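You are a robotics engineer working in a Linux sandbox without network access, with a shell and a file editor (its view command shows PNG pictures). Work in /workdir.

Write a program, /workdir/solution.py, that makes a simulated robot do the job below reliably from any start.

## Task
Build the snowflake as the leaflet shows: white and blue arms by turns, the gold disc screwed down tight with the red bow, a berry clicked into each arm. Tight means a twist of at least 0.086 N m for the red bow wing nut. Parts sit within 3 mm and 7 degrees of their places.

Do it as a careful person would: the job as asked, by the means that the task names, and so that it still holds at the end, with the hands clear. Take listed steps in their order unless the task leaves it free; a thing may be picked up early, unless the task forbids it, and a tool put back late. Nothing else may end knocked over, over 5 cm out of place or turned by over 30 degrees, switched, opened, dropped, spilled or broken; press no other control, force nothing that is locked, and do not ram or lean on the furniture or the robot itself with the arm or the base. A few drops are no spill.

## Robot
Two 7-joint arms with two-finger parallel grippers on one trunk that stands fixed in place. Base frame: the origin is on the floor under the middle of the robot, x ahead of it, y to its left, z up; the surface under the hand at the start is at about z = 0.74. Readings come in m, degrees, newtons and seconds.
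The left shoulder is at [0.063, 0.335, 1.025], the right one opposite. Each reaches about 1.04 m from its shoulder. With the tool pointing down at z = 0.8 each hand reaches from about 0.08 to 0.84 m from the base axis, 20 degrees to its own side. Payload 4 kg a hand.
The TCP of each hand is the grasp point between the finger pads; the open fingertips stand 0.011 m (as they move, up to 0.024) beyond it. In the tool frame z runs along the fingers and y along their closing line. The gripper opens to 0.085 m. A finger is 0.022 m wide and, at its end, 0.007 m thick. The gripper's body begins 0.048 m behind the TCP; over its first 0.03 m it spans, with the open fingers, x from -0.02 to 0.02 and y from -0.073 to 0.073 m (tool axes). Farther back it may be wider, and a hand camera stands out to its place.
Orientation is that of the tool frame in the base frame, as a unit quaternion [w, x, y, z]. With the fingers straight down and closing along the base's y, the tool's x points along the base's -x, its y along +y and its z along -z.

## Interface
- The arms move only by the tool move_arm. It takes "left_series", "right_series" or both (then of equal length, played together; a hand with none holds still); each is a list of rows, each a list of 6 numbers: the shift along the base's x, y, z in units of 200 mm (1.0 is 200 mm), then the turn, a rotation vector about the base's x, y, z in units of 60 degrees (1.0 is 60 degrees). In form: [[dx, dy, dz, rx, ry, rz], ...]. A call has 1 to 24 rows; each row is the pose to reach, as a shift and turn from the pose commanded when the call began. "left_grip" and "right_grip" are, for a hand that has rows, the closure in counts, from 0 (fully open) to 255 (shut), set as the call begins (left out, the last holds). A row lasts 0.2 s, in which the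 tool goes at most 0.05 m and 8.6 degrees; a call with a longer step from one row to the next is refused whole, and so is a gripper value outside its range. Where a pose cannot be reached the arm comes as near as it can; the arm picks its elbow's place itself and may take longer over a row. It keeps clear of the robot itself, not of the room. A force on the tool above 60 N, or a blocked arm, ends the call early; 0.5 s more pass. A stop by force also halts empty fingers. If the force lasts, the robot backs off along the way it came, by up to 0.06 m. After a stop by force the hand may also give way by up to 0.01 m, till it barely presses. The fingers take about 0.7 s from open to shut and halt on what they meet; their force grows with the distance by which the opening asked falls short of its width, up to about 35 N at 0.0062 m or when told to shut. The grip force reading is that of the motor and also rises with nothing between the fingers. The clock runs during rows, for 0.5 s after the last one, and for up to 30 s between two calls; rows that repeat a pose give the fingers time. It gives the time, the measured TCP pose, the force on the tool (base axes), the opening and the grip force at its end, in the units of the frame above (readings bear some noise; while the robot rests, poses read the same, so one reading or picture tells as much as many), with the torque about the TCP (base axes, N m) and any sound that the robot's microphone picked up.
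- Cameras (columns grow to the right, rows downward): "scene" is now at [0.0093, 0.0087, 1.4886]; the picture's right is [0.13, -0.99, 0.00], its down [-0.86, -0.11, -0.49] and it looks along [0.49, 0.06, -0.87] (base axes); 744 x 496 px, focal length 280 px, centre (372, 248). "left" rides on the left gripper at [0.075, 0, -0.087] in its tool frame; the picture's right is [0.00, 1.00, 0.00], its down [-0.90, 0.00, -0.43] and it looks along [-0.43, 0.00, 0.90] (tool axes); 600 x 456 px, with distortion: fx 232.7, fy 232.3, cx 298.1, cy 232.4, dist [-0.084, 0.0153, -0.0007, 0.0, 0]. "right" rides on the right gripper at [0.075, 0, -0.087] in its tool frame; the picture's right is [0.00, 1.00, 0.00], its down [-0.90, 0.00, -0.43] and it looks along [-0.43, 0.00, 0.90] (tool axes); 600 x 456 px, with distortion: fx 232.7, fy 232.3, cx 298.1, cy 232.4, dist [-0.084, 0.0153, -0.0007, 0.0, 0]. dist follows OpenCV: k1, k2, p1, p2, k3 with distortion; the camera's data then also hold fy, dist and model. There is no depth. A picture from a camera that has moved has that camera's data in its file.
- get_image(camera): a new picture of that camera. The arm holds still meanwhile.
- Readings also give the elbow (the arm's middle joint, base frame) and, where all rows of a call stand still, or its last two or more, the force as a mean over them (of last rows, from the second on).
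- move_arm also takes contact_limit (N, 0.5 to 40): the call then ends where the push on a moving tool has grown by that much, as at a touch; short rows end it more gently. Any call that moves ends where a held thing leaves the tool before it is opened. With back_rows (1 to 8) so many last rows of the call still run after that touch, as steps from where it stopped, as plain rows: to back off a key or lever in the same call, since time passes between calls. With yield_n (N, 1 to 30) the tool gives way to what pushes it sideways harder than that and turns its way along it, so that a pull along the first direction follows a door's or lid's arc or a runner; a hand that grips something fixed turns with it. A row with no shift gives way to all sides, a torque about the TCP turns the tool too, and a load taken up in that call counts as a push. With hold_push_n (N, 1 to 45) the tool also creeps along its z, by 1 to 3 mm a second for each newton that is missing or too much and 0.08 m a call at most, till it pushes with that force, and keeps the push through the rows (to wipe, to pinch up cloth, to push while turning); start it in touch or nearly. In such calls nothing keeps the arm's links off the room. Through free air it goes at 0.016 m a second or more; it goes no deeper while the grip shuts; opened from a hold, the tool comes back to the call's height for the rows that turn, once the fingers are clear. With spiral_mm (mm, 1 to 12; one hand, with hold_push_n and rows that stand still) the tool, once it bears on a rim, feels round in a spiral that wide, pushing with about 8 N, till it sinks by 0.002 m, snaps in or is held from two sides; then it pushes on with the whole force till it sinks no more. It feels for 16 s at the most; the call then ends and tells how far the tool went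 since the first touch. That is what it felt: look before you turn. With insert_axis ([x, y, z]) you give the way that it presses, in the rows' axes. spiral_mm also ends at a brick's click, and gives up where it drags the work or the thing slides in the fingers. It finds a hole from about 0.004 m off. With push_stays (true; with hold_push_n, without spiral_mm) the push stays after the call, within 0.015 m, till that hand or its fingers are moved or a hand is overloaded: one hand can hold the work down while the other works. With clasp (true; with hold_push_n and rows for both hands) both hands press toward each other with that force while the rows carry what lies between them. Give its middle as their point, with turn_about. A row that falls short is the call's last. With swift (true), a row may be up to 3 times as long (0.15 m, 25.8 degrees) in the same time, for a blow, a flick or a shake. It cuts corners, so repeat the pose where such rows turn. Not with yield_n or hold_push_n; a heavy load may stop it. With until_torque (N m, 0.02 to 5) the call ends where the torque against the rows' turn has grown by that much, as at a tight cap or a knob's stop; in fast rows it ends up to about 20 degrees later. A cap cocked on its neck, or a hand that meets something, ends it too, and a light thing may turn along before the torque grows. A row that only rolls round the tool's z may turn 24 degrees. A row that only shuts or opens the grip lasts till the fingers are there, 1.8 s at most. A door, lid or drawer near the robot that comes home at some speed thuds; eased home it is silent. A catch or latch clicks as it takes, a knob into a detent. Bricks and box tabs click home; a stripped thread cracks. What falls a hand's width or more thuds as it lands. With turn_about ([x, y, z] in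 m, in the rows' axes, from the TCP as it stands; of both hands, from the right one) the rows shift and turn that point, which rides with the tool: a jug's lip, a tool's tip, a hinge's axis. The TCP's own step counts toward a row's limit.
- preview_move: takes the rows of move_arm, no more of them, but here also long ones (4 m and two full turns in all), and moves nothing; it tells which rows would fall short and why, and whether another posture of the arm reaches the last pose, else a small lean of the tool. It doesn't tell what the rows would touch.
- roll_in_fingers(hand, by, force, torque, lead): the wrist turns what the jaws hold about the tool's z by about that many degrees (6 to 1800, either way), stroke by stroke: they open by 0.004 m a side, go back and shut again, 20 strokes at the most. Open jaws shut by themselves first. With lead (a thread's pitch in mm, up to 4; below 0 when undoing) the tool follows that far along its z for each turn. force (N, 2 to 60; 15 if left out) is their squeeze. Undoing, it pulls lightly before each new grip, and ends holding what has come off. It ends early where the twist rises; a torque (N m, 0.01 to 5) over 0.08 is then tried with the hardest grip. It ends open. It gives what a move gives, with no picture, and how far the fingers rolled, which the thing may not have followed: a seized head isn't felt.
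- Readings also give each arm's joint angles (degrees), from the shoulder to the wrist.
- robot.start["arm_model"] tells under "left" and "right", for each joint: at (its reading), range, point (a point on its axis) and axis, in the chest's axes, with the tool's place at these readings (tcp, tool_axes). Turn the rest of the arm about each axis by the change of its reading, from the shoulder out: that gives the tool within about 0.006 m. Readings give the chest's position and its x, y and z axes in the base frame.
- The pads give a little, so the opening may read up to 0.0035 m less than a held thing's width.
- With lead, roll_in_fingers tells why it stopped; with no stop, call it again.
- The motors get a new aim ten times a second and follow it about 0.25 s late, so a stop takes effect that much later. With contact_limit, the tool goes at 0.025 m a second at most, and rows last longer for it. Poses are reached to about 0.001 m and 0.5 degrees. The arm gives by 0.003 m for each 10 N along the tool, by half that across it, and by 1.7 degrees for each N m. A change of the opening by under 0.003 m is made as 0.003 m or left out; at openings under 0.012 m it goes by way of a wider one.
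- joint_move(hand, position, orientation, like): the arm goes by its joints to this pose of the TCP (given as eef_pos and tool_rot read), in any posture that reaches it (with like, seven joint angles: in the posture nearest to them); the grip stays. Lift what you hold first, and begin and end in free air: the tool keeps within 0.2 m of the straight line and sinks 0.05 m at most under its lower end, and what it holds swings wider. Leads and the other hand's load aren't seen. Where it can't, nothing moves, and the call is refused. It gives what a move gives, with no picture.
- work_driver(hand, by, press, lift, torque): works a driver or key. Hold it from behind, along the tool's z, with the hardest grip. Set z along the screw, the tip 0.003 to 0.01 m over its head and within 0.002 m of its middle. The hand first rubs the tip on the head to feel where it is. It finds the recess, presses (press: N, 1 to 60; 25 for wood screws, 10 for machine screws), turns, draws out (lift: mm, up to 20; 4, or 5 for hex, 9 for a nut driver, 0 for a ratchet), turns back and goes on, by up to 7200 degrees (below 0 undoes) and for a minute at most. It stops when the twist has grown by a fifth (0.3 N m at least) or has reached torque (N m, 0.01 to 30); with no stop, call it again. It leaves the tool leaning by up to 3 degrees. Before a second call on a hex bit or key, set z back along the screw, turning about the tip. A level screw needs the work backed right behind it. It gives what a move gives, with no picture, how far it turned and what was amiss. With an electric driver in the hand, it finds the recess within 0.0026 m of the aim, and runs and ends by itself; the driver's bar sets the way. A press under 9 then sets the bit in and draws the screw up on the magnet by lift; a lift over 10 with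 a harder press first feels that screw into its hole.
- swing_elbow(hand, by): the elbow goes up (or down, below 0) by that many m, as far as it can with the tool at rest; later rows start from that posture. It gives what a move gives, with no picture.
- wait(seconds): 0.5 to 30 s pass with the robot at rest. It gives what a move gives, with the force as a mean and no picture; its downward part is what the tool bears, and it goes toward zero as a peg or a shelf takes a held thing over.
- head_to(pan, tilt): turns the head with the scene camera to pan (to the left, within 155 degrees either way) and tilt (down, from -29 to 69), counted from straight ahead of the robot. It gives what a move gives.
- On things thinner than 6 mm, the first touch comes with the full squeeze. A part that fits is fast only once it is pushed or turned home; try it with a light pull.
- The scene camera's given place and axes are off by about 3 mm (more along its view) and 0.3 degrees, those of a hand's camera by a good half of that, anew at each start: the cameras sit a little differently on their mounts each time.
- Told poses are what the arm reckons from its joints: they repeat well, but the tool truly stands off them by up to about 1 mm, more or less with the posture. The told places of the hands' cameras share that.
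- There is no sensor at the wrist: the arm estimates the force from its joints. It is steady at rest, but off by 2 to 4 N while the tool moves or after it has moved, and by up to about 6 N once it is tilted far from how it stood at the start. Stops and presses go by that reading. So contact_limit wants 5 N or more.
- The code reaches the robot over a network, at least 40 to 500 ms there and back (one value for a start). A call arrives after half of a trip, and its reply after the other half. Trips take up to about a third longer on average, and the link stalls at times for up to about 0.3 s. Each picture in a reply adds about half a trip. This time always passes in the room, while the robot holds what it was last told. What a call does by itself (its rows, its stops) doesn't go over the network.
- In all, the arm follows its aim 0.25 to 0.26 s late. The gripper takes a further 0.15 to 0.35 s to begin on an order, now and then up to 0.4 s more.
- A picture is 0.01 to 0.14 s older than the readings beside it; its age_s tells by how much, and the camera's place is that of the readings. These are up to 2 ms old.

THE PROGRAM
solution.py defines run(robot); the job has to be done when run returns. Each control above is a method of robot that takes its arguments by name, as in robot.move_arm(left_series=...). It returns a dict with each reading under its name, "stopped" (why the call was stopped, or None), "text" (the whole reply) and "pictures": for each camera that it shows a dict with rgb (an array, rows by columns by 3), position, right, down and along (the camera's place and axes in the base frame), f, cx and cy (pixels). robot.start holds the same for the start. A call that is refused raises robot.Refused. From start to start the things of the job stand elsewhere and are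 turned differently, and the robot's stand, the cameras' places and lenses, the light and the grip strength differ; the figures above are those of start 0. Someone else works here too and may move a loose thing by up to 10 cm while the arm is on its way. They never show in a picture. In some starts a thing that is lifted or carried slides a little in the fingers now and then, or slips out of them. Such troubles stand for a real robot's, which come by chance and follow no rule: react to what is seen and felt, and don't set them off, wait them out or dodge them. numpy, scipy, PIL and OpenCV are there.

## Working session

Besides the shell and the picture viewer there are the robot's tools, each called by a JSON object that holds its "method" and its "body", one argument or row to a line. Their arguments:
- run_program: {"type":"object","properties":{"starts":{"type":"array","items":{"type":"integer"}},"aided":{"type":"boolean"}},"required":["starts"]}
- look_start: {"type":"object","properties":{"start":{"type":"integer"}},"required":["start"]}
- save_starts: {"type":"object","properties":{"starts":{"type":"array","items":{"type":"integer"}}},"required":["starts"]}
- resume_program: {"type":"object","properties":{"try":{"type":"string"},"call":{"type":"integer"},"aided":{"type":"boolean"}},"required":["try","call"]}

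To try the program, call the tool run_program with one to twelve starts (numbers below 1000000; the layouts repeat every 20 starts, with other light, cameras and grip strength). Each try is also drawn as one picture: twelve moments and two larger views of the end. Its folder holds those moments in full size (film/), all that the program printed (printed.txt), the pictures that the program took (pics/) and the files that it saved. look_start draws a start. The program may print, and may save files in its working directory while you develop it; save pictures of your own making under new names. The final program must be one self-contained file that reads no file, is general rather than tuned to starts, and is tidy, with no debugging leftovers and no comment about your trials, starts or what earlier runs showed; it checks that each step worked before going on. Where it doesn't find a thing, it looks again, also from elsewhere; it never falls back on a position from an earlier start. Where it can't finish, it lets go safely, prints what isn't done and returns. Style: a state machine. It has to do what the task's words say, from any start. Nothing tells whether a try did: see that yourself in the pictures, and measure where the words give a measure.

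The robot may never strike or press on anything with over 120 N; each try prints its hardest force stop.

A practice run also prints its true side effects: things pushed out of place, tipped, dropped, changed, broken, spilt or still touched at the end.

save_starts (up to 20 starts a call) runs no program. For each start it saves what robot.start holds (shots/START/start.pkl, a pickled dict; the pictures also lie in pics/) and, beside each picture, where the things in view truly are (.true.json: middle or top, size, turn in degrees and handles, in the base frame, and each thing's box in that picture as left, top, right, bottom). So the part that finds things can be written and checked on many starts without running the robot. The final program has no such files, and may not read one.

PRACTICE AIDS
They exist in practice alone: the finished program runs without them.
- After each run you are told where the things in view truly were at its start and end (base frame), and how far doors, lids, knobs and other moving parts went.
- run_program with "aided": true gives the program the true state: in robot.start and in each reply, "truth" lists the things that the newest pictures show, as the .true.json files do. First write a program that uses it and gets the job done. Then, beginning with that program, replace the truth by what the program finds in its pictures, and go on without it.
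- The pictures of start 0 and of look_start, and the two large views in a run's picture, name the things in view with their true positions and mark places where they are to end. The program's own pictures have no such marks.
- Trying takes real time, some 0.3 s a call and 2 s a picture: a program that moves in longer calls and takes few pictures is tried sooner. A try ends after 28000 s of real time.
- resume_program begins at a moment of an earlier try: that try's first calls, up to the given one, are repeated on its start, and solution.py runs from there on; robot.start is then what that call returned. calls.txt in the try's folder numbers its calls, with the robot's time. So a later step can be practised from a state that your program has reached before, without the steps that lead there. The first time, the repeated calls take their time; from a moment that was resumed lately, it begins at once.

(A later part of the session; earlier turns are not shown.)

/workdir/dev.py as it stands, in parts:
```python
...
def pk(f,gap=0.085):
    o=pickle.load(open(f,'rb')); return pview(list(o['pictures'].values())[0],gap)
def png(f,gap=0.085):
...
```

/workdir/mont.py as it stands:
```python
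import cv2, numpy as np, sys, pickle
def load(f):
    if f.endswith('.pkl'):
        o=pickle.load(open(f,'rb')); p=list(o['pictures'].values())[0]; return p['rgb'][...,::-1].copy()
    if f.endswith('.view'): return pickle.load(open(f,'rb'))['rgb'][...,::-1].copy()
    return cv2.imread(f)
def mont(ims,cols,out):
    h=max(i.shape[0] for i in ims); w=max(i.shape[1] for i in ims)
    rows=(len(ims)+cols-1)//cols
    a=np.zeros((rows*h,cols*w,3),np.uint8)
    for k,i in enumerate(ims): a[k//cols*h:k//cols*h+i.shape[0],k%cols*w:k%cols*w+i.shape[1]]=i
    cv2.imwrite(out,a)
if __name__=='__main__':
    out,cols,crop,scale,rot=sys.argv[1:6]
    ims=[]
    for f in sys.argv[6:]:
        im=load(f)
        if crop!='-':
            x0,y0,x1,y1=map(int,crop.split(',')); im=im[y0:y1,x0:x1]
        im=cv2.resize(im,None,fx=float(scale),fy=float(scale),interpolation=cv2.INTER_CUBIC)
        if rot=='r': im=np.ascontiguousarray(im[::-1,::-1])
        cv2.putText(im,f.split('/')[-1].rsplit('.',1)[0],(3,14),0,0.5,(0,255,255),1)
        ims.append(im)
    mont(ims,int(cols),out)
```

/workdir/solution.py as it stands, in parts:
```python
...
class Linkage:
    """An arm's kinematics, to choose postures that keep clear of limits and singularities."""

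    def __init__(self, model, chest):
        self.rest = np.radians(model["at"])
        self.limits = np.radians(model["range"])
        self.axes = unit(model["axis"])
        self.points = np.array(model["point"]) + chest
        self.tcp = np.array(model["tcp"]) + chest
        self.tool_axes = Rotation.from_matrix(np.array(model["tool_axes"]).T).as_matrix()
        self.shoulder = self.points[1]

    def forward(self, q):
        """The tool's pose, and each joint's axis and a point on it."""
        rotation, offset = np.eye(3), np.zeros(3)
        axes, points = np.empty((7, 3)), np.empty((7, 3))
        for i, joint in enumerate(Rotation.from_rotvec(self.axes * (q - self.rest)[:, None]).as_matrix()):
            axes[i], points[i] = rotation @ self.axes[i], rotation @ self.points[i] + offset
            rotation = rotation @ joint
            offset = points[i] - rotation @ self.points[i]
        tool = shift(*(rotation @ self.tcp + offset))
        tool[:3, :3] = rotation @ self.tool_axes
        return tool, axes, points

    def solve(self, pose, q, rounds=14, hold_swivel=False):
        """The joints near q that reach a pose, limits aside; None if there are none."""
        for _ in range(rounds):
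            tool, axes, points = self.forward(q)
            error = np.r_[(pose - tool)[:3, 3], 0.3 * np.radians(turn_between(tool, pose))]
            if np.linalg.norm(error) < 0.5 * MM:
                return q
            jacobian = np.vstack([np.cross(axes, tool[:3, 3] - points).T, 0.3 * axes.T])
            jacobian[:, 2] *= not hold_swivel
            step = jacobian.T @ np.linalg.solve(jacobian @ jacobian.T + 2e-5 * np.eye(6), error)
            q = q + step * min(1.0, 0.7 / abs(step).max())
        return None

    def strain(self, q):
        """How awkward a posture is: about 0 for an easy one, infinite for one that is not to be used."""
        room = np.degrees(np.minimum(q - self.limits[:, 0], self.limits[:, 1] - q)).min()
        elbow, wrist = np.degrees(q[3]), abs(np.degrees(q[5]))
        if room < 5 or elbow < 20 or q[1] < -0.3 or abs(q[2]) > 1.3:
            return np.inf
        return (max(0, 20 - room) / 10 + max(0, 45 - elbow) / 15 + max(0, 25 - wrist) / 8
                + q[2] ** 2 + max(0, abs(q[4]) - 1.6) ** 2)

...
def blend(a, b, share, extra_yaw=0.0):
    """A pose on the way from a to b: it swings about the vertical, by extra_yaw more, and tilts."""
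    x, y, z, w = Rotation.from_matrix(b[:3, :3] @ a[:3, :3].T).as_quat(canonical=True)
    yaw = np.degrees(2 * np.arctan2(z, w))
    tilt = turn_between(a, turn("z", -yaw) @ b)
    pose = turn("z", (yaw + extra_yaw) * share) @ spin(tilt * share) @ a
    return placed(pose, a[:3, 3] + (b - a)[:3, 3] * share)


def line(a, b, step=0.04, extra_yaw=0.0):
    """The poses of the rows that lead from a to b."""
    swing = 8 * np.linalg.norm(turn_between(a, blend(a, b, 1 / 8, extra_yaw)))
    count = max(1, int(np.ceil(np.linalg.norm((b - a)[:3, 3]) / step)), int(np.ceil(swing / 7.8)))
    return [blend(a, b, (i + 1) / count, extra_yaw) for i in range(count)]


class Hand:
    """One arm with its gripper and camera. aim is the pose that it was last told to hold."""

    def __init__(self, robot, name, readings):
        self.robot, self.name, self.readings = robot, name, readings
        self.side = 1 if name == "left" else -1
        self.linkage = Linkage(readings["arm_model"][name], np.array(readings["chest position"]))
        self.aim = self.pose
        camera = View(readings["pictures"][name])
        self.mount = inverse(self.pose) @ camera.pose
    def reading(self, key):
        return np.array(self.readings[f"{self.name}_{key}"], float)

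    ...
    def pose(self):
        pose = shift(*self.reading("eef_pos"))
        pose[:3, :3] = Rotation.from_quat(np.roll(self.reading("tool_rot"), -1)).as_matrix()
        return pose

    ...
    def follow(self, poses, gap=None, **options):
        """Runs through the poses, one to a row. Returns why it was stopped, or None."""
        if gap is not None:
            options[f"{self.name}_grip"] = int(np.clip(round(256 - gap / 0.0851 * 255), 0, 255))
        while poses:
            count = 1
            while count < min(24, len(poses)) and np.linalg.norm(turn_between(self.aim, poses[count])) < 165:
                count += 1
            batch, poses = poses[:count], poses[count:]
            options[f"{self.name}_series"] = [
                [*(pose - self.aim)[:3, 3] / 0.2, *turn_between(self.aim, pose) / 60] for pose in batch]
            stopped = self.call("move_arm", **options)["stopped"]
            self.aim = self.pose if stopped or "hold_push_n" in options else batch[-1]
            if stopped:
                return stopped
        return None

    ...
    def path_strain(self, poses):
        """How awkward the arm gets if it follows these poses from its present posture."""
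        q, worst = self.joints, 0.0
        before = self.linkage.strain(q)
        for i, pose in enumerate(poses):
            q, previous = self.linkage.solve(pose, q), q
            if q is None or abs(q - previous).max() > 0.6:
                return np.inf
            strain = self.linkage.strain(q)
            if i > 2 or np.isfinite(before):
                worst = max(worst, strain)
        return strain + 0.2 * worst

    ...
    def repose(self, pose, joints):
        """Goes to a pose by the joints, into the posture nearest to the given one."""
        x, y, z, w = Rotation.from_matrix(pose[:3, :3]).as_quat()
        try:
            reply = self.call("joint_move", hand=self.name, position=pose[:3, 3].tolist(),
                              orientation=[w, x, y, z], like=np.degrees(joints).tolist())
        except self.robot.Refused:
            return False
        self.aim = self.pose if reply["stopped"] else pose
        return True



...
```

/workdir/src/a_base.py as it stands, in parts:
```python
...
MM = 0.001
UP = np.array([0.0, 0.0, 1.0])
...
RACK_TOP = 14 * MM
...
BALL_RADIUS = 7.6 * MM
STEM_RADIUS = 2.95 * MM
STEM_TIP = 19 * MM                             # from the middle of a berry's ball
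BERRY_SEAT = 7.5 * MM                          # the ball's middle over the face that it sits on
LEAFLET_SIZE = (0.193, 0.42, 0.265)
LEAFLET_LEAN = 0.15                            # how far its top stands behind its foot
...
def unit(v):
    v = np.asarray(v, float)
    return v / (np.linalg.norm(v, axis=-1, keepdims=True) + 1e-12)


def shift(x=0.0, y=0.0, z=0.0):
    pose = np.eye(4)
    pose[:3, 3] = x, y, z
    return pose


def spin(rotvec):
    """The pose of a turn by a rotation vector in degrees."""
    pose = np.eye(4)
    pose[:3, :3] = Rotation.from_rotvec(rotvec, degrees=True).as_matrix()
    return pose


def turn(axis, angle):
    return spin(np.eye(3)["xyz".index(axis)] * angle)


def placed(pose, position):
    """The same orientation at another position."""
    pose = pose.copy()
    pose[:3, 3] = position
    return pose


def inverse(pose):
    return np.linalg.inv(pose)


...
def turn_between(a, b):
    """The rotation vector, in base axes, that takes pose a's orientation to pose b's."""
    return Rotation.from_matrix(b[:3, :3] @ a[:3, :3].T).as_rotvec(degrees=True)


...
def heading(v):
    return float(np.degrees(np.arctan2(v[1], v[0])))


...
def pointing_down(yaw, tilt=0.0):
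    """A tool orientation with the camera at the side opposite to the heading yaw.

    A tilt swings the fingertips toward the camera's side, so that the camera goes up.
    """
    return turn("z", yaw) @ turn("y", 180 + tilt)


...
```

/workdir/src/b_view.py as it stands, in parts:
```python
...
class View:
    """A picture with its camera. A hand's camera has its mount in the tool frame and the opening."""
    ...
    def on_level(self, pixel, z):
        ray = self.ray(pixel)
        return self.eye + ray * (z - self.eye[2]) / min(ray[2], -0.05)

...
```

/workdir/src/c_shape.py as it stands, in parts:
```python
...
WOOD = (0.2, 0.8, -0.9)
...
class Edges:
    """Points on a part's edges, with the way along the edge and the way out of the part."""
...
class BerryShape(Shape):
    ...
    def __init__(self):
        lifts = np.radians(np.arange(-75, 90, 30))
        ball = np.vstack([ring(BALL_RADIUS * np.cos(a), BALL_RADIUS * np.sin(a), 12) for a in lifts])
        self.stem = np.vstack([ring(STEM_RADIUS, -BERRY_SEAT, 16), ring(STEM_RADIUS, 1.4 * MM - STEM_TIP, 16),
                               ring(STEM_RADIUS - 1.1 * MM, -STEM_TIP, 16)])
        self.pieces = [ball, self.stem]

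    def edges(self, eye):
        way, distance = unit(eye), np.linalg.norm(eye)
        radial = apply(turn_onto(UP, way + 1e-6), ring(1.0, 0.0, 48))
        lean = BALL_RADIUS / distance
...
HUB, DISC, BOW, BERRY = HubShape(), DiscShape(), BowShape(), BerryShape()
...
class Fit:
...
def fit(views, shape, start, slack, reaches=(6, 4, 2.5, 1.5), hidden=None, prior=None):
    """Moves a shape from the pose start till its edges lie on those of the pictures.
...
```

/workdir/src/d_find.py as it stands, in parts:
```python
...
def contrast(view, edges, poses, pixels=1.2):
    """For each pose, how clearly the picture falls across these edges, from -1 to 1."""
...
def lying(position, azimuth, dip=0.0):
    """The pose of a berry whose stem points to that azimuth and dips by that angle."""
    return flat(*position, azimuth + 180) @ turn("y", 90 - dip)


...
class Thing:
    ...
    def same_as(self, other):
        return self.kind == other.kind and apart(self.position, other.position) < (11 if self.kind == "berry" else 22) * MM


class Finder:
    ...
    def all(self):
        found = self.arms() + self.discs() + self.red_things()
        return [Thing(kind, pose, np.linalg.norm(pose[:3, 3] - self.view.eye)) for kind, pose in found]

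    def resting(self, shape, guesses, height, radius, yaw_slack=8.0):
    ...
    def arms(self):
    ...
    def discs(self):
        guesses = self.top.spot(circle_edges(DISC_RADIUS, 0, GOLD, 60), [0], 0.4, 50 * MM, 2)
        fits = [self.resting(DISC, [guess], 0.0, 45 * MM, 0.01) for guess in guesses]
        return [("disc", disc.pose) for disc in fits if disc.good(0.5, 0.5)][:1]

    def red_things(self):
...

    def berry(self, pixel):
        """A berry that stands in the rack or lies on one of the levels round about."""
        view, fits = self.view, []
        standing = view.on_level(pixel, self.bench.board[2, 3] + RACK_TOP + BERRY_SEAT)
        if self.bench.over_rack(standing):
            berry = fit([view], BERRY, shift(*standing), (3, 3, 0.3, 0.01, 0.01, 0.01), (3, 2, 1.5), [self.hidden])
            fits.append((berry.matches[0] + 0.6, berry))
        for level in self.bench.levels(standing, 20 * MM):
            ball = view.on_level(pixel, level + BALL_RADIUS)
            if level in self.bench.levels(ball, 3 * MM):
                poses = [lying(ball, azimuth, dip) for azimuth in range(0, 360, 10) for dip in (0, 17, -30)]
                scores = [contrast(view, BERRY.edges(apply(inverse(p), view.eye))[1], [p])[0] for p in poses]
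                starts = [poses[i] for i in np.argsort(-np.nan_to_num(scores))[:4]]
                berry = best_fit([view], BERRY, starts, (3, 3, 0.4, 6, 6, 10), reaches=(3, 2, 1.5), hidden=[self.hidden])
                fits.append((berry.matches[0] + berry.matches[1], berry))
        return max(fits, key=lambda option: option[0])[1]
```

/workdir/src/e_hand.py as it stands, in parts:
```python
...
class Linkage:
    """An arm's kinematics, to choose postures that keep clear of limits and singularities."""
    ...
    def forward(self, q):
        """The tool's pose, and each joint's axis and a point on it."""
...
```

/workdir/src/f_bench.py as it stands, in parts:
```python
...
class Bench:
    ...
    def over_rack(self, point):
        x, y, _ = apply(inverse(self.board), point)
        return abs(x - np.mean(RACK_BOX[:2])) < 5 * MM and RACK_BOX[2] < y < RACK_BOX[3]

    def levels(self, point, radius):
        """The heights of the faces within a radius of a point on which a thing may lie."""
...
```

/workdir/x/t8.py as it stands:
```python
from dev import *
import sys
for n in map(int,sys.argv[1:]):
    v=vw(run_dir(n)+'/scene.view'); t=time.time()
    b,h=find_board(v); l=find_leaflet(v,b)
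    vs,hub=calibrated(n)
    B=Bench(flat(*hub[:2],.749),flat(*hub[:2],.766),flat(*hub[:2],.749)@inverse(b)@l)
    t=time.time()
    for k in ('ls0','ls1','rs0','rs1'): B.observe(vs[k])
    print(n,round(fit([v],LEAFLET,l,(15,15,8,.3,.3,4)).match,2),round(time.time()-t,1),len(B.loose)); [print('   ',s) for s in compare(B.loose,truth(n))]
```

```bash
cd /workdir && python3 - <<'EOF'
s=open('/workdir/src/d_find.py').read()
a=s.index('    def berry(self, pixel):')
s=s[:a]+'''    def berry(self, pixel):
        """A berry that stands in the rack or lies on one of the levels round about."""
        view, fits = self.view, []
        options = dict(reaches=(3, 2, 1.5), hidden=[self.hidden])
        standing = view.on_level(pixel, self.bench.board[2, 3] + RACK_TOP + BERRY_SEAT)
        if self.bench.over_rack(standing):
            berry = fit([view], BERRY, shift(*standing), (3, 3, 0.3, 0.01, 0.01, 0.01), **options)
            fits.append((berry.matches[0] + 0.7, berry))
        for level in self.bench.levels(standing, 20 * MM):
            ball = view.on_level(pixel, level + BALL_RADIUS)
            if level not in self.bench.levels(ball, 3 * MM):
                continue
            for dip, handicap in ((0, 0.0), (RESTING_DIP, 0.0), (-35, 0.25)):
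                poses = [lying(ball, azimuth, dip) for azimuth in range(0, 360, 8)]
                scores = contrast(view, BERRY.flanks, poses)
                berry = fit([view], BERRY, poses[scores.argmax()], (3, 3, 0.4, 2, 2, 10), **options)
                fits.append((sum(berry.matches) + 0.2 * scores.max() - handicap, berry))
        return max(fits, key=lambda option: option[0], default=(0, Fit(np.eye(4), 0, 0, [0, 0])))[1]


'''
s=s.replace('''        found = self.arms() + self.discs() + self.red_things()
        return [Thing(kind, pose, np.linalg.norm(pose[:3, 3] - self.view.eye)) for kind, pose in found]
''','''        things = []
        for kind, pose in self.arms() + self.discs() + self.red_things():
            thing = Thing(kind, pose, np.linalg.norm(pose[:3, 3] - self.view.eye))
            if not any(thing.same_as(other) for other in things):
                things.append(thing)
        return things
''')
open('/workdir/src/d_find.py','w').write(s)
s=open('/workdir/src/c_shape.py').read()
s=s.replace('''        self.pieces = [ball, self.stem]
''','''        self.pieces = [ball, self.stem]
        sides = np.repeat([[0, 1.0, 0], [0, -1.0, 0]], 5, 0)
        depths = np.tile(np.linspace(10.5 * MM, STEM_TIP - 1.5 * MM, 5), 2)
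        self.flanks = Edges(sides * STEM_RADIUS - np.outer(depths, UP), np.tile(UP, (10, 1)), sides, WOOD)
''')
open('/workdir/src/c_shape.py','w').write(s)
s=open('/workdir/src/a_base.py').read()
s=s.replace("LEAFLET_SIZE =","RESTING_DIP = 17.0                             # a lying berry rests level, or with its stem dipped by this\nLEAFLET_SIZE =")
open('/workdir/src/a_base.py','w').write(s)
EOF
./py x/t8.py 0 1 2 7 8 10 11 2>&1 | grep -v "white\|blue"; ./py -m cProfile -s cumtime x/t8.py 3 | head -40 | cut -c1-130
```

```text
0 1.0 9.1 14
    berry [0.58, 0.321, 0.746] err [-1.6  0.   1.6] tilt 91/73
    berry [0.476, -0.054, 0.757] err [-0.2 -0.3 -2. ] tilt 73/90
    berry [0.416, -0.079, 0.757] err [-0.7  0.8 -2.1] tilt 73/90
1 1.0 9.2 14
    berry [0.751, 0.2, 0.746] err [-3.7 -0.5  1.5] tilt 89/73
    berry [0.72, 0.113, 0.757] err [-1.9  0.9 -2.1] tilt 73/90
2 1.0 11.3 14
    berry [0.638, 0.451, 0.746] err [ 0.5 -0.3  1.6] tilt 90/73
    bow [0.477, -0.324, 0.752] err [ 1.1 -1.7 -6.4] tilt 15/16
7 1.0 10.1 14
    berry [0.619, 0.223, 0.757] err [ 0.3  0.  -2.1] tilt 73/90
    berry [0.669, 0.182, 0.746] err [-0.3 -1.   1.6] tilt 90/73
8 1.0 10.4 14
    berry [0.628, 0.155, 0.765] err [ 5.1 -0.9  5.6] tilt 90/0
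10 1.0 11.1 14
    berry [0.562, 0.334, 0.746] err [1.1 0.7 1.6] tilt 90/73
    bow [0.54, -0.424, 0.752] err [ 2.2 -3.1 -5.5] tilt 15/15
11 1.0 9.3 14
    bow [0.472, -0.527, 0.747] err [-0.9  0.7 -0. ] tilt 3/90
3 1.0 8.5 14
    blue [0.333, -0.372, 0.758] err [0.9 2.2 3.4] tilt 1/0
    bow [0.442, -0.423, 0.752] err [ 1.4 -3.4 -7.2] tilt 93/19
         2256496 function calls (2239645 primitive calls) in 11.055 seconds

   Ordered by: cumulative time

   ncalls  tottime  percall  cumtime  percall filename:lineno(function)
    532/1    0.023    0.000   11.057   11.057 {built-in method builtins.exec}
        1    0.004    0.004   11.057   11.057 t8.py:1(<module>)
        4    0.001    0.000    8.485    2.121 <string>:1027(observe)
        4    0.000    0.000    8.362    2.090 <string>:645(all)
        4    0.002    0.000    7.030    1.757 <string>:661(arms)
     1813    0.079    0.000    6.668    0.004 {built-in method builtins.sum}
       13    0.054    0.004    6.533    0.503 <string>:557(spot)
     1497    0.005    0.000    5.834    0.004 <string>:568(<genexpr>)
      998    5.829    0.006    5.829    0.006 {filter2D}
      220    0.174    0.001    2.482    0.011 <string>:489(fit)
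       58    0.001    0.000    1.912    0.033 <string>:523(best_fit)
     1240    0.280    0.000    1.604    0.001 <string>:461(search_edges)
       72    0.003    0.000    1.457    0.020 __init__.py:1(<module>)
       49    0.001    0.000    1.248    0.025 <string>:653(resting)
        4    0.061    0.015    1.211    0.303 <string>:677(red_things)
        1    0.030    0.030    1.090    1.090 <string>:592(find_leaflet)
     4007    0.006    0.000    0.775    0.000 <string>:206(sample)
     4007    0.022    0.000    0.769    0.000 _interpolation.py:374(map_coordinates)
     4960    0.102    0.000    0.755    0.000 <string>:477(<genexpr>)
       18    0.003    0.000    0.699    0.039 <string>:721(berry)
     4007    0.655    0.000    0.655    0.000 {built-in method scipy.ndimage._nd_image.geometric_transform}
     8213    0.517    0.000    0.595    0.000 <string>:160(project)
    649/1    0.003    0.000    0.585    0.585 <frozen importlib._bootstrap>:1349(_find_and_load)
    647/1    0.002    0.000    0.584    0.584 <frozen importlib._bootstrap>:1304(_find_and_load_unlocked)
    620/1    0.002    0.000    0.584    0.584 <frozen importlib._bootstrap>:911(_load_unlocked)
    507/1    0.001    0.000    0.584    0.584 <frozen importlib._bootstrap_external>:1017(exec_module)
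   1530/3    0.001    0.000    0.584    0.195 <frozen importlib._bootstrap>:480(_call_with_frames_removed)
        1    0.000    0.000    0.582    0.582 dev.py:1(<module>)
       55    0.005    0.000    0.476    0.009 <string>:533(contrast)
      165    0.059    0.000    0.460    0.003 <string>:537(<genexpr>)
        1    0.001    0.001    0.452    0.452 dev.py:36(calibrated)
    23537    0.047    0.000    0.437    0.000 <string>:104(flat)
```

```bash
cd /workdir && cat x/e7.py | head -40; head -12 runs/007_start0/printed.txt | cut -c1-220; grep -h "snap" -r runs/01[5-8]*/printed.txt | head -5 | cut -c1-200; ls runs/01[0-8]*/calls.txt >/dev/null; grep -h -i "left the\|slip\|leaves" -r runs/*/printed.txt runs/*/calls.txt | head -3 | cut -c1-300; ./py - <<'EOF'
from dev import *
s=pickle.load(open('shots/0/start.pkl','rb'))
m=s['arm_model']['left']; print(m['range']); 
L=Linkage(m,np.array(s['chest position']))
t,a,p=L.forward(np.zeros(7)); print(a.round(2)); print((p-L.shoulder).round(4)); print(t[:3,3]-L.shoulder, t[:3,:3].round(2), L.shoulder)
L=Linkage(s['arm_model']['right'],np.array(s['chest position']))
t,a,p=L.forward(np.zeros(7)); print(a.round(2)); print(t[:3,3]-L.shoulder, t[:3,:3].round(2), L.shoulder)
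EOF
```

```text
def run(robot):
    L,h=hands_for(robot,0)
    h.aim=placed(pointing_down(0),[0.4472,0,0.7925])
    h.move(shift(0.0012,0,0)@h.aim)
    h.move(shift(z=-0.0195)@h.aim,step=0.004,rest=1); rep(h,'in')
    h.grip(0.06); h.rise(0.04)
    v=keep(h.look(),'a')
    hub=fit([v],HUB,flat(.378,0,.766),(3,3,2,1,1,3)); print('hub',desc(hub.pose),hub.match)
    arm=fit([v],ARMS['white'],hub.pose@shift(ARM_SEAT,0,0.001),(3,3,3,5,5,5)); print('arm',desc(inverse(hub.pose)@arm.pose),arm.match)
    h.travel(placed(pointing_down(0),[.479,-.19,.82]),0.84,gap=0.05)
    v=keep(h.look(),'d0')
    d=fit([v],DISC,flat(.479,-.19,.749),(3,3,.3,.3,.3,.01)); print('disc',desc(d.pose),d.match,d.matches)
    h.settle(placed(h.aim,d.pose[:3,3]+[0,0,0.029])); 
    v=keep(h.look(),'d1')
    d=fit([v],DISC,d.pose,(3,3,.3,.3,.3,.01)); print('disc',desc(d.pose),d.match,d.matches)
    h.grip(0.026); rep(h,'grip')
    v=keep(h.look(),'d2')
    d=fit([v],DISC,d.pose,(3,3,.3,.3,.3,.01)); print('disc',desc(d.pose),d.match,d.matches)
    g=inverse(v.tool)@d.pose; print('g',desc(g))
    h.travel(placed(pointing_down(0),[.378+0.055,0,.8205]),0.83)
    for i in range(4):
        v=keep(h.look(),f'h{i}')
        d=fit([v],DISC,v.tool@g,(2,2,.5,2,2,.01)); g=inverse(v.tool)@d.pose
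        hid=v.fingers|v.cover([apply(d.pose,p) for p in DISC.pieces]+[apply(arm.pose,p) for p in ARMS['white'].pieces])
        hub=fit([v],HUB.rim(),hub.pose,(3,3,2,1,1,3),hidden=[hid],prior=flat(.378,0,.766))
        hub2=fit([v],HUB,hub.pose,(3,3,2,1,1,3),hidden=[hid],prior=flat(.378,0,.766))
        print(i,'g',desc(g),d.matches,'hub',desc(hub.pose),hub.match,hub.seen,desc(hub2.pose),'rel',desc(inverse(hub.pose)@d.pose))
        delta=(hub.pose@shift(z=0.0255))[:3,3]-d.pose[:3,3]
        if np.hypot(*delta[:2])<0.3*MM: break
        h.move(shift(*delta)@h.aim)
    print(h.move(shift(z=-0.027)@h.aim,step=0.004,contact_limit=7)); rep(h,'down')
    keep(h.look(),'h8')
    h.grip(0.05); h.rise(0.035); v=keep(h.look(),'h9')
    d=fit([v],DISC,hub.pose@shift(z=0.001),(2,2,2,2,2,.01)); print('disc',desc(d.pose),d.matches)
    h.travel(placed(pointing_down(-17),[.5,-.2635,.815]),0.84,gap=0.06)
    v=keep(h.look(),'b0')
    b=fit([v],BOW,flat(.5,-.2635,.749,73),(3,3,.3,1,1,5)); print('bow',desc(b.pose),b.match)
    h.settle(placed(pointing_down(heading(b.pose[:3,0])-90),b.pose[:3,3]+[0,0,0.0265]))
    h.grip(0.039); rep(h,'grip')
    v=keep(h.look(),'b1')
ah0 rel [68.53  0.13 19.98] ypr[ 0.1  -0.26  0.05] 0.97 1.0 hand [1.67 0.52 6.98] ypr[ 0.41 -0.09 -0.15] hub [377.12   0.42 765.71] ypr[-0.2   0.1  -0.01]
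ah1 rel [69.07  0.3  19.87] ypr[-0.4  -0.23 -0.05] 0.98 1.0 hand [1.64 0.52 7.02] ypr[ 0.4  -0.12 -0.1 ] hub [376.98   0.18 765.79] ypr[-0.19  0.06  0.02]
ah2 rel [69.18  0.4  21.39] ypr[ 0.09 -0.17 -0.  ] 0.96 1.0 hand [1.71 0.51 6.92] ypr[ 0.41 -0.01 -0.14] hub [377.3    0.39 765.85] ypr[-0.2   0.05  0.05]
a down0 t 60.5 [448.1  -1.  786.4] F [0.4, -0.5, 0.9] T [0.13, 0.2, 0.01] gap 0.0431 gf 1.6 stop None []
ad0 rel [69.48 -0.5  13.89] ypr[ 0.1  -0.25 -0.06] 0.96 1.0 hand [1.68 0.51 6.96] ypr[ 0.42 -0.13 -0.09] hub [377.21   0.31 765.76] ypr[-0.2   0.03  0.06]
a down1 t 62.9 [448.1  -0.9 781.6] F [-0.7, -0.2, -0.3] T [0.09, -0.18, -0.02] gap 0.0431 gf 2.1 stop None []
ad1 rel [69.12 -0.47  9.44] ypr[ 0.1  -0.03  0.03] 0.95 1.0 hand [2.13 0.51 6.42] ypr[ 0.41  0.05 -0.13] hub [377.22   0.43 765.89] ypr[-0.2  -0.01 -0.  ]
a down2 t 65.5 [447.7  -0.9 773. ] F [1.0, -0.3, 1.5] T [0.21, 0.23, -0.04] gap 0.0431 gf 2.0 stop None []
ad2 rel [69.81 -0.5  -0.7 ] ypr[-0.03 -0.87 -0.04] 0.96 1.0 hand [0.79 0.56 7.82] ypr[ 0.55 -0.78 -0.04] hub [377.15   0.41 765.75] ypr[-0.18  0.02 -0.03]
up t 68.0 [448.2  -0.8 793. ] F [1.1, -1.5, -1.2] T [0.47, 0.22, -0.15] gap 0.0431 gf 1.3 stop None []
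bh0 rel [69.22 -0.53 20.49] ypr[ 0.08 -0.29 -0.05] 0.97 0.99 hand [1.74 0.51 6.53] ypr[ 0.44 -0.   -0.09] hub [377.27   0.42 765.7 ] ypr[-0.22  0.19  0.04]
bh1 rel [69.12  0.76 20.17] ypr[ 0.08 -0.04 -0.02] 0.98 1.0 hand [1.76 0.5  6.5 ] ypr[ 0.42  0.02 -0.09] hub [376.95   0.28 765.96] ypr[-0.18  0.    0.01]
push 4 [455.6   1.1 794.2] [-1.33, 0.92, 11.05] 0.016 ['heard: snap']
push 1 [459.2  -2.  806.8] [-1.16, -0.94, 7.06] 0.0 ['heard: snap']
[[-175.0, 175.0], [-126.0, 126.0], [-175.0, 175.0], [2.0, 145.0], [-175.0, 175.0], [-117.0, 117.0], [-175.0, 175.0]]
[[ 0.  0. -1.]
 [ 0.  1.  0.]
 [ 0.  0.  1.]
 [ 0.  1.  0.]
 [-0. -0.  1.]
 [ 0.  1. -0.]
 [-0. -0.  1.]]
[[-0.0028 -0.0046 -0.1284]
 [-0.0028  0.0008  0.    ]
 [-0.0028  0.0072  0.2104]
 [-0.0028  0.0008  0.4207]
 [-0.0029 -0.0056  0.6292]
 [-0.0029 -0.0058  0.735 ]
 [-0.0029 -0.0059  0.9025]]
[-0.0029 -0.006   1.0445] [[-1. -0. -0.]
 [ 0. -1. -0.]
 [-0. -0.  1.]] [0.0628 0.3346 1.0247]
[[ 0.  0.  1.]
 [-0.  1.  0.]
 [ 0. -0. -1.]
 [ 0.  1. -0.]
 [ 0. -0. -1.]
 [ 0.  1. -0.]
 [-0. -0. -1.]]
[-0.003   0.0057  1.0446] [[-1. -0.  0.]
 [ 0. -1.  0.]
 [ 0.  0.  1.]] [ 0.0632 -0.3343  1.0247]
```

```bash
cd /workdir && grep -n "grip" x/e6.py x/e7.py x/e8.py | cut -c1-260; grep -h "gap" runs/006_start0/printed.txt | cut -c1-200 | head -12; sed -n 1,60p runs/006_start0/calls.txt | cut -c1-150 | grep -n -i grip | head
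```

```text
x/e6.py:5:    state=dict(grip=shift(0,0,0.006)@turn('y',180)@turn('z',0),hub=flat(.378,0,.766))
x/e6.py:8:        r=fit([v],A,v.tool@state['grip'],(3,3,3,5,5,5),hidden=[NOMASK])
x/e6.py:9:        state['grip']=inverse(v.tool)@r.pose
x/e6.py:12:        print(tag,'rel',desc(inverse(hub.pose)@r.pose),round(r.match,2),round(hub.match,2),'hand',desc(state['grip']@turn('y',180)),'hub',desc(hub.pose))
x/e7.py:6:    h.grip(0.06); h.rise(0.04)
x/e7.py:16:    h.grip(0.026); rep(h,'grip')
x/e7.py:33:    h.grip(0.05); h.rise(0.035); v=keep(h.look(),'h9')
x/e7.py:39:    h.grip(0.039); rep(h,'grip')
```

```bash
cd /workdir && grep -n "grip" runs/006_start0/solution.py | tail -12 | cut -c1-220; cut -c1-170 runs/006_start0/printed.txt | head -30
```

```text
20:        print(tag,'t',l['clock'],h,l[h+'_eef_pos'],'F',l[h+'_force'],'T',l[h+'_wrist_torque'],'gap',l[h+'_finger_gap'],'gf',l[h+'_grip_force'],'stop',l['stopped'], 'J', l[h+'_joint angles'])
21:    def go(s,h,p=None,R=None,grip=None,step=0.04,ang=8,hold=0,**kw):
32:            if grip is not None: a[h+'_grip']=int(grip)
89:        p,R=h.pose('right'); print(tag,'err',((p-h.cmd['right'][0])*1000).round(1),np.degrees(Rot.from_matrix(R@h.cmd['right'][1].T).as_rotvec()).round(2),h.last['right_force'],h.last['right_wrist_torque'],h.last['rig
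93:    h.go('right',[0.3575,-0.235,0.773],grip=80,step=0.02,hold=1); rep('down'); h.snap('right','g0')
95:        h.go('right',grip=g); rep(g)
jgo right [ 0.3575 -0.235   0.83  ] e0.0001 [  9.  23. -11. 128.   9.  29. 153.] -> [10.6, 22.7, -8.8, 128.5, 7.1, 29.1, 154.7] [0.357, -0.2349, 0.8296] dt 3.2 None
start err [-0.5  0.1 -0.4] [ 0.   -0.11 -0.34] [0.1, -1.0, 0.2] [0.31, 0.07, -0.03] 0.0851 0.0 3.2
(0.3, 0, 0) err [-0.4  0.3 -0.2] [-0.11 -0.11 -0.34] [0.0, -1.1, 0.2] [0.32, 0.04, -0.03] 0.0851 0.0 4.3
(0.3, 0, 0) err [-0.7  0.3 -0.3] [-0.11 -0.11 -0.34] [0.1, -1.2, 0.3] [0.33, 0.07, -0.03] 0.0851 0.2 5.4
(0.3, 0, 0) err [ 0.1  0.4 -0.2] [-0.11 -0.11 -0.34] [1.2, -1.4, -0.2] [0.29, 0.2, -0.03] 0.0851 0.0 6.5
(0.3, 0, 0) err [-0.2  0.4 -0.1] [-0.11 -0.11 -0.34] [1.0, -1.4, -0.1] [0.29, 0.19, -0.03] 0.0851 0.1 7.5
(-0.3, 0, 0) err [ 0.1  0.4 -0.1] [-0.11 -0.11 -0.34] [1.0, -1.2, 0.3] [0.27, 0.18, -0.03] 0.0851 0.1 8.6
(-0.3, 0, 0) err [ 0.4  0.4 -0.1] [-0.11 -0.11 -0.34] [1.2, -1.5, 0.1] [0.31, 0.21, -0.03] 0.0851 0.0 9.6
(-0.3, 0, 0) err [-0.3  0.2 -0.3] [-0.11 -0.11 -0.34] [0.2, -0.8, 0.2] [0.21, 0.02, -0.04] 0.0851 0.0 10.7
(-0.3, 0, 0) err [ 0.1  0.2 -0.3] [-0.11 -0.11 -0.34] [0.4, -0.6, 0.3] [0.19, 0.05, -0.04] 0.0851 0.1 11.8
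(0, 0.3, 0) err [ 0.1 -0.1 -0.3] [-0.11 -0.11 -0.34] [0.3, -0.5, 0.2] [0.17, 0.03, -0.03] 0.0851 0.1 12.9
(0, 0.3, 0) err [ 0.1 -0.4 -0.3] [-0.11 -0.11 -0.34] [0.3, -0.6, 0.4] [0.19, 0.04, -0.04] 0.0851 0.1 13.9
(0, 0.3, 0) err [-0.1  0.2 -0.1] [-0.11 -0.11 -0.34] [0.1, -1.5, 0.4] [0.3, 0.03, -0.04] 0.0851 0.0 15.0
(0, -0.3, 0) err [ 0.2 -0.4 -0.5] [-0.11 -0.11 -0.34] [-0.5, -1.7, 0.0] [0.3, -0.05, -0.06] 0.0851 0.0 16.1
(0, -0.3, 0) err [ 0.2  0.1 -0.4] [-0.11 -0.11 -0.34] [-0.5, -1.7, -0.2] [0.31, -0.05, -0.07] 0.0851 0.2 17.1
(0, -0.3, 0) err [ 0.2  0.4 -0.4] [-0.11 -0.11 -0.34] [-0.6, -2.0, 0.1] [0.34, -0.06, -0.07] 0.0851 0.1 18.1
(0, 0, -1) err [ 0.1  0.3 -0.3] [-0.11 -0.11 -0.34] [0.5, -0.6, 0.8] [0.09, 0.13, -0.12] 0.0851 0.0 19.2
(0, 0, -1) err [-0.1  0.4 -0.2] [-0.11 -0.11 -0.34] [0.1, 0.4, 0.5] [-0.07, 0.03, -0.11] 0.0851 0.1 20.3
(0, 0, -1) err [-0.2  0.3 -0.3] [-0.11 -0.11 -0.34] [-0.5, -0.8, 0.3] [0.1, -0.03, -0.16] 0.0851 0.1 21.5
(0, 0, -3) err [-0.2  0.2 -0.1] [-0.11 -0.11 -0.34] [0.9, -0.6, 0.7] [0.13, 0.19, -0.14] 0.0851 0.0 22.5
(0, 0, -3) err [-0.2  0.2 -0.1] [-0.11 -0.11 -0.23] [-0.1, -1.1, 1.6] [0.23, 0.04, -0.04] 0.0851 0.1 23.6
(0, 0, -3) err [-0.2  0.2 -0.2] [-0.11 -0.11 -0.23] [0.4, -1.0, 1.4] [0.27, 0.25, -0.01] 0.0851 0.1 24.6
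(0, 0, 0) err [-0.2  0.2  0. ] [-0.11 -0.11 -0.34] [0.4, -1.1, 1.4] [0.28, 0.23, -0.01] 0.0851 0.2 25.8
(0, 0, 0) err [-0.3  0.1  0. ] [-0.11 -0.11 -0.34] [0.1, -1.0, 1.4] [0.28, 0.2, -0.01] 0.0851 0.0 26.8
(0, 0, 10) err [0.5 0.1 0.1] [ 0.   -0.11 -0.34] [0.1, -0.9, -1.0] [0.13, 0.17, -0.1] 0.0851 0.0 27.9
(0, 0, -10) err [-0.3 -0.1  0.3] [-0.11 -0.11 -0.23] [0.3, -0.4, 0.6] [0.11, 0.15, 0.0] 0.0851 0.1 28.9
(0, 0, 10) err [ 0.2 -0.2  0. ] [-0.11 -0.11 -0.34] [0.5, -0.9, 0.0] [0.21, 0.13, -0.02] 0.0851 0.0 30.1
(0, 0, -10) err [-0.1  0.2 -0.3] [-0.11 -0.11 -0.23] [-1.7, 0.2, 1.4] [0.13, -0.2, -0.05] 0.0851 0.1 31.1
down err [-0.3  0.  -0.2] [-0.11 -0.11  0.34] [0.8, 0.0, -0.3] [-0.01, 0.25, -0.05] 0.058 0.1 32.9
112 err [-0.1  0.   0. ] [-0.11 -0.11  0.34] [0.7, 0.1, -0.1] [-0.01, 0.24, -0.04] 0.0484 0.8 34.8
```

```bash
cd /workdir && sed -n 88,110p runs/006_start0/solution.py | cut -c1-220; sed -n 30,50p runs/006_start0/printed.txt | cut -c1-170
```

```text
    def rep(tag):
        p,R=h.pose('right'); print(tag,'err',((p-h.cmd['right'][0])*1000).round(1),np.degrees(Rot.from_matrix(R@h.cmd['right'][1].T).as_rotvec()).round(2),h.last['right_force'],h.last['right_wrist_torque'],h.last['right_
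    rep('start')
    for d in [(0.3,0,0)]*4+[(-0.3,0,0)]*4+[(0,0.3,0)]*3+[(0,-0.3,0)]*3+[(0,0,-1)]*3+[(0,0,-3)]*3+[(0,0,0)]*2+[(0,0,10),(0,0,-10),(0,0,10),(0,0,-10)]:
        h.go('right',h.cmd['right'][0]+np.array(d)/1000); rep(d)
    h.go('right',[0.3575,-0.235,0.773],grip=80,step=0.02,hold=1); rep('down'); h.snap('right','g0')
    for g in (112,121):
        h.go('right',grip=g); rep(g)
    h.snap('right','g1')
    h.go('right',[0.3575,-0.235,0.83]); rep('up'); h.snap('right','g2')
    h.last=robot.wait(seconds=10); rep('wait'); h.snap('right','g3')
    h.go('right',[0.378+0.0692,0,0.83]); h.go('right',[0.378+0.0692,0,0.7925],step=0.02); rep('hover'); h.snap('right','g4')
    h.last=robot.wait(seconds=10); rep('wait'); h.snap('right','g5')
112 err [-0.1  0.   0. ] [-0.11 -0.11  0.34] [0.7, 0.1, -0.1] [-0.01, 0.24, -0.04] 0.0484 0.8 34.8
121 err [-0.1  0.1  0.2] [ 0.   -0.11  0.34] [0.4, 0.3, 0.5] [-0.02, 0.23, -0.03] 0.0431 1.2 36.4
up err [-0.3 -0.2  0.6] [-0.11 -0.23  0.23] [0.1, -1.2, -0.6] [0.34, 0.03, -0.06] 0.0431 1.8 38.2
wait err [-0.3 -0.2  0.1] [-0.11 -0.11  0.34] [-0.5, -1.1, 0.6] [0.33, -0.06, -0.06] 0.0431 1.9 49.6
hover err [-0.1 -0.1  0.1] [-0.11 -0.11  0.34] [0.0, -1.6, 0.4] [0.37, 0.04, 0.03] 0.0431 2.3 53.7
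wait err [-0.1 -0.1  0.1] [-0.11 -0.11  0.23] [-0.1, -1.7, 0.6] [0.4, 0.03, 0.02] 0.0431 1.9 65.0
```

```bash
cd /workdir && cat > src/e_hand.py <<'EOF'
# ---------------------------------------------------------------- the robot

class Setback(Exception):
    """A step did not work out; the job looks again and retries."""


class Linkage:
    """An arm's kinematics, to choose postures that keep clear of limits and singularities."""
    UPPER_ARM, FOREARM, WRIST = 0.4207, 0.3143, 0.3095

    def __init__(self, model, chest):
        self.rest = np.radians(model["at"])
        self.limits = np.radians(model["range"])
        self.axes = unit(model["axis"])
        self.points = np.array(model["point"]) + chest
        self.tcp = np.array(model["tcp"]) + chest
        self.tool_axes = Rotation.from_matrix(np.array(model["tool_axes"]).T).as_matrix()
        self.shoulder = self.points[1]
        self.stretched, axes, _ = self.forward(np.zeros(7))
        self.signs = np.sign(axes.sum(1))

    def forward(self, q):
        """The tool's pose, and each joint's axis and a point on it."""
        rotation, offset = np.eye(3), np.zeros(3)
        axes, points = np.empty((7, 3)), np.empty((7, 3))
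        for i, joint in enumerate(Rotation.from_rotvec(self.axes * (q - self.rest)[:, None]).as_matrix()):
            axes[i], points[i] = rotation @ self.axes[i], rotation @ self.points[i] + offset
            rotation = rotation @ joint
            offset = points[i] - rotation @ self.points[i]
        tool = shift(*(rotation @ self.tcp + offset))
        tool[:3, :3] = rotation @ self.tool_axes
        return tool, axes, points

    def solve(self, pose, q):
        """The joints near q that reach a pose, limits aside; None if there are none."""
        for _ in range(14):
            tool, axes, points = self.forward(q)
            error = np.r_[(pose - tool)[:3, 3], 0.3 * np.radians(turn_between(tool, pose))]
            if np.linalg.norm(error) < 1 * MM:
                return q
            jacobian = np.vstack([np.cross(axes, tool[:3, 3] - points).T, 0.3 * axes.T])
            jacobian[:, 2] *= 0.3
            step = jacobian.T @ np.linalg.solve(jacobian @ jacobian.T + 2e-5 * np.eye(6), error)
            step[2] *= 0.3
            q = q + step * min(1.0, 0.7 / abs(step).max())
        return None

    def posture(self, pose):
        """The joints that reach a pose with the elbow up; None if it is out of reach."""
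        wrist = pose[:3, 3] - self.WRIST * pose[:3, 2]
        reach = wrist - self.shoulder
        cosine = (reach @ reach - self.UPPER_ARM ** 2 - self.FOREARM ** 2) / (2 * self.UPPER_ARM * self.FOREARM)
        if abs(cosine) > 1 or wrist[0] < 0.2:
            return None
        bend, swing = np.arccos(cosine), np.arctan2(reach[1], reach[0])
        lift = (np.arctan2(np.hypot(*reach[:2]), reach[2])
                - np.arctan2(self.FOREARM * np.sin(bend), self.UPPER_ARM + self.FOREARM * cosine))
        forearm = turn("z", np.degrees(swing)) @ turn("y", np.degrees(lift + bend))
        m = forearm[:3, :3].T @ pose[:3, :3] @ self.stretched[:3, :3].T
        wrist_joints = np.arctan2(m[1, 2], m[0, 2]), np.arccos(np.clip(m[2, 2], -1, 1)), np.arctan2(m[2, 1], -m[2, 0])
        return np.r_[swing, lift, 0.0, bend, wrist_joints] * self.signs

    def strain(self, q):
        """How awkward a posture is: about 0 for an easy one, infinite for one that is not to be used."""
        if q is None:
            return np.inf
        rooms = np.degrees(np.minimum(q - self.limits[:, 0], self.limits[:, 1] - q))
        rooms[3] *= 3
        elbow, wrist, swivel = np.degrees(q[3]), abs(np.degrees(q[5])), np.sin(q[1]) * np.sin(q[2])
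        if rooms.min() < 6 or elbow < 20 or abs(swivel) > 0.75:
            return np.inf
        return (max(0, 35 - rooms.min()) / 12 + max(0, 45 - elbow) / 12 + max(0, 30 - wrist) / 8
                + 4 * swivel ** 2 + max(0, abs(q[4]) - 1.6) ** 2)


def blend(a, b, share, extra_yaw=0.0):
    """A pose on the way from a to b: it swings about the vertical, by extra_yaw more, and tilts."""
    x, y, z, w = Rotation.from_matrix(b[:3, :3] @ a[:3, :3].T).as_quat(canonical=True)
    yaw = np.degrees(2 * np.arctan2(z, w))
    tilt = turn_between(a, turn("z", -yaw) @ b)
    pose = turn("z", (yaw + extra_yaw) * share) @ spin(tilt * share) @ a
    return placed(pose, a[:3, 3] + (b - a)[:3, 3] * share)


def line(a, b, step=0.04, extra_yaw=0.0):
    """The poses of the rows that lead from a to b."""
    swing = 8 * np.linalg.norm(turn_between(a, blend(a, b, 1 / 8, extra_yaw)))
    count = max(1, int(np.ceil(np.linalg.norm((b - a)[:3, 3]) / step)), int(np.ceil(swing / 7.8)))
    return [blend(a, b, (i + 1) / count, extra_yaw) for i in range(count)]


class Hand:
    """One arm with its gripper and camera. aim is the pose that it was last told to hold."""

    def __init__(self, robot, name, readings):
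        self.robot, self.name, self.readings = robot, name, readings
        self.side = 1 if name == "left" else -1
        self.linkage = Linkage(readings["arm_model"][name], np.array(readings["chest position"]))
        self.aim = self.pose
        self.mount = inverse(self.pose) @ View(readings["pictures"][name]).pose
        self.mount_error = np.zeros(3)
        self.load = None
        self.heard = ""

    def reading(self, key):
        return np.array(self.readings[f"{self.name}_{key}"], float)

    @property
    def pose(self):
        pose = shift(*self.reading("eef_pos"))
        pose[:3, :3] = Rotation.from_quat(np.roll(self.reading("tool_rot"), -1)).as_matrix()
        return pose

    @property
    def gap(self):
        return float(self.reading("finger_gap"))

    @property
    def joints(self):
        return np.radians(self.reading("joint angles"))

    def strain(self, pose):
        return self.linkage.strain(self.linkage.posture(pose))

    def easy_yaw(self, position):
        """The yaw of a hand pointing down at which its last joint is in the middle of its range."""
        return 180 + heading(np.asarray(position)[:2] - self.linkage.shoulder[:2])

    def call(self, control, **arguments):
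        reply = getattr(self.robot, control)(**arguments)
        self.readings.update(reply)
        self.heard += " ".join(row for row in reply["text"].split("\n") if row.startswith("heard"))
        return reply

    def look(self):
        picture = dict(self.robot.get_image(camera=self.name)["pictures"][self.name])
        picture["position"] = picture["position"] - self.pose[:3, :3] @ self.mount_error
        return View(picture, shift(*-self.mount_error) @ self.mount, self.gap)

    def follow(self, poses, gap=None, **options):
        """Runs through the poses, one to a row. Returns why it was stopped, or None."""
        if gap is not None:
            options[f"{self.name}_grip"] = int(np.clip(round(256 - gap / 0.0851 * 255), 0, 255))
        while poses:
            count = 1
            while count < min(24, len(poses)) and np.linalg.norm(turn_between(self.aim, poses[count])) < 165:
                count += 1
            batch, poses = poses[:count], poses[count:]
            options[f"{self.name}_series"] = [
                [*(pose - self.aim)[:3, 3] / 0.2, *turn_between(self.aim, pose) / 60] for pose in batch]
            stopped = self.call("move_arm", **options)["stopped"]
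            options.pop(f"{self.name}_grip", None)
            self.aim = self.pose if stopped or "hold_push_n" in options else batch[-1]
            if stopped:
                return stopped
        return None

    def move(self, pose, step=0.04, **options):
        """Moves in a straight line through free air."""
        stopped = self.follow(line(self.aim, pose, step), **options)
        if stopped:
            raise Setback(f"the {self.name} hand was stopped: {stopped}")

    def rise(self, height, **options):
        self.move(shift(z=height) @ self.aim, 0.015, **options)

    def sink(self, depth, force, step=4 * MM):
        """Goes down till it has gone that deep or meets that force. Returns how far it has gone."""
        start = self.pose[2, 3]
        self.follow(line(self.aim, shift(z=-depth) @ self.aim, step), contact_limit=force)
        return start - self.pose[2, 3]

    def roll(self, angle, lead=0.0):
        """Turns about the vertical, following a right-hand thread with that lead."""
        count = int(np.ceil(abs(angle) / 20))
        angles = np.arange(1, count + 1) * angle / count
        return self.follow([placed(turn("z", a) @ self.aim, self.aim[:3, 3] + UP * lead * a / 360) for a in angles])

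    def grip(self, gap):
        self.follow([self.aim], gap)
        return self.gap

    def settle(self, pose, within=0.6 * MM):
        """Moves to a pose nearby and takes out what the joints' friction leaves of the way."""
        for _ in range(3):
            miss = (pose - self.pose)[:3, 3]
            swing = turn_between(self.pose, pose)
            if np.linalg.norm(miss) < within and np.linalg.norm(swing) < 0.8:
                return
            self.move(placed(spin(swing) @ self.aim, self.aim[:3, 3] + miss), 0.015)
            self.aim = self.pose if np.linalg.norm((self.aim - self.pose)[:3, 3]) > 1 * MM else self.aim

    def path_strain(self, poses):
        """How awkward the arm gets if it follows these poses from its present posture."""
        q, worst, strain = self.joints, 0.0, np.inf
        for pose in poses:
            q, previous = self.linkage.solve(pose, q), q
            if q is None or abs(q - previous).max() > 0.9:
                return np.inf
            strain = self.linkage.strain(q)
            worst = max(worst, min(strain, 12.0))
        return strain + 0.3 * worst

    def repose(self, pose):
        """Goes to a pose in free air by the joints, into the posture with the elbow up."""
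        x, y, z, w = Rotation.from_matrix(pose[:3, :3]).as_quat()
        try:
            reply = self.call("joint_move", hand=self.name, position=pose[:3, 3].tolist(), orientation=[w, x, y, z],
                              like=np.degrees(self.linkage.posture(pose)).tolist())
        except self.robot.Refused:
            return
        self.aim = self.pose if reply["stopped"] else pose


EOF
./py - <<'EOF'
from dev import *
s=pickle.load(open('shots/0/start.pkl','rb'))
rng=np.random.default_rng(0)
for n in ('left','right'):
    h=Hand(None,n,s); print(h.linkage.signs)
    for i in range(5):
        P=placed(pointing_down(rng.uniform(0,360),rng.uniform(-20,55)),[rng.uniform(.35,.6),rng.uniform(-.1,.1),.8])
        t=time.time(); q=h.linkage.posture(P); dt=time.time()-t
        if q is None: continue
        T=h.linkage.forward(q)[0]; print(np.degrees(q).round(),((T-P)[:3,3]*1000).round(),turn_between(T,P).round(1),round(h.linkage.strain(q),1),round(dt*1000,2))
EOF
```

```text
[-1.  1.  1.  1.  1.  1.  1.]
[  56.   45.    0.   89.    0.   47. -105.] [-4. -6.  0.] [ 0. -0.  0.] 0.0 0.23
[  44.   85.    0.   14.   21.  124. -151.] [-4. -6. -0.] [0. 0. 0.] inf 0.21
[  62.   59.    0.   81.   69.   53. -129.] [-4. -5. -0.] [ 0. -0.  0.] 0.0 0.17
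[  38.   46.    0.   89.   -8.   28. -161.] [-3. -6.  0.] [0. 0. 0.] 1.9 0.09
[  45.   56.    0.   67.    2.   78. -176.] [-4. -6.  0.] [0. 0. 0.] inf 0.08
[ 1.  1. -1.  1. -1.  1. -1.]
[ 42.  46.  -0.  87.   9.  38. 142.] [-4.  5. -0.] [ 0.  0. -0.] 0.2 0.12
[39. 58. -0. 58. -1. 55.  3.] [-4.  5. -0.] [ 0.  0. -0.] 0.0 0.18
[ 24.  41.  -0. 108. -66.  21. 104.] [-3.  6.  0.] [ 0.  0. -0.] 1.1 0.19
[  39.   69.   -0.   44.    6.  101. -171.] [-4.  5. -0.] [ 0.  0. -0.] inf 0.16
[  48.   49.   -0.  108.  103.   37. -148.] [-4.  5. -0.] [0. 0. 0.] 0.7 0.12
```

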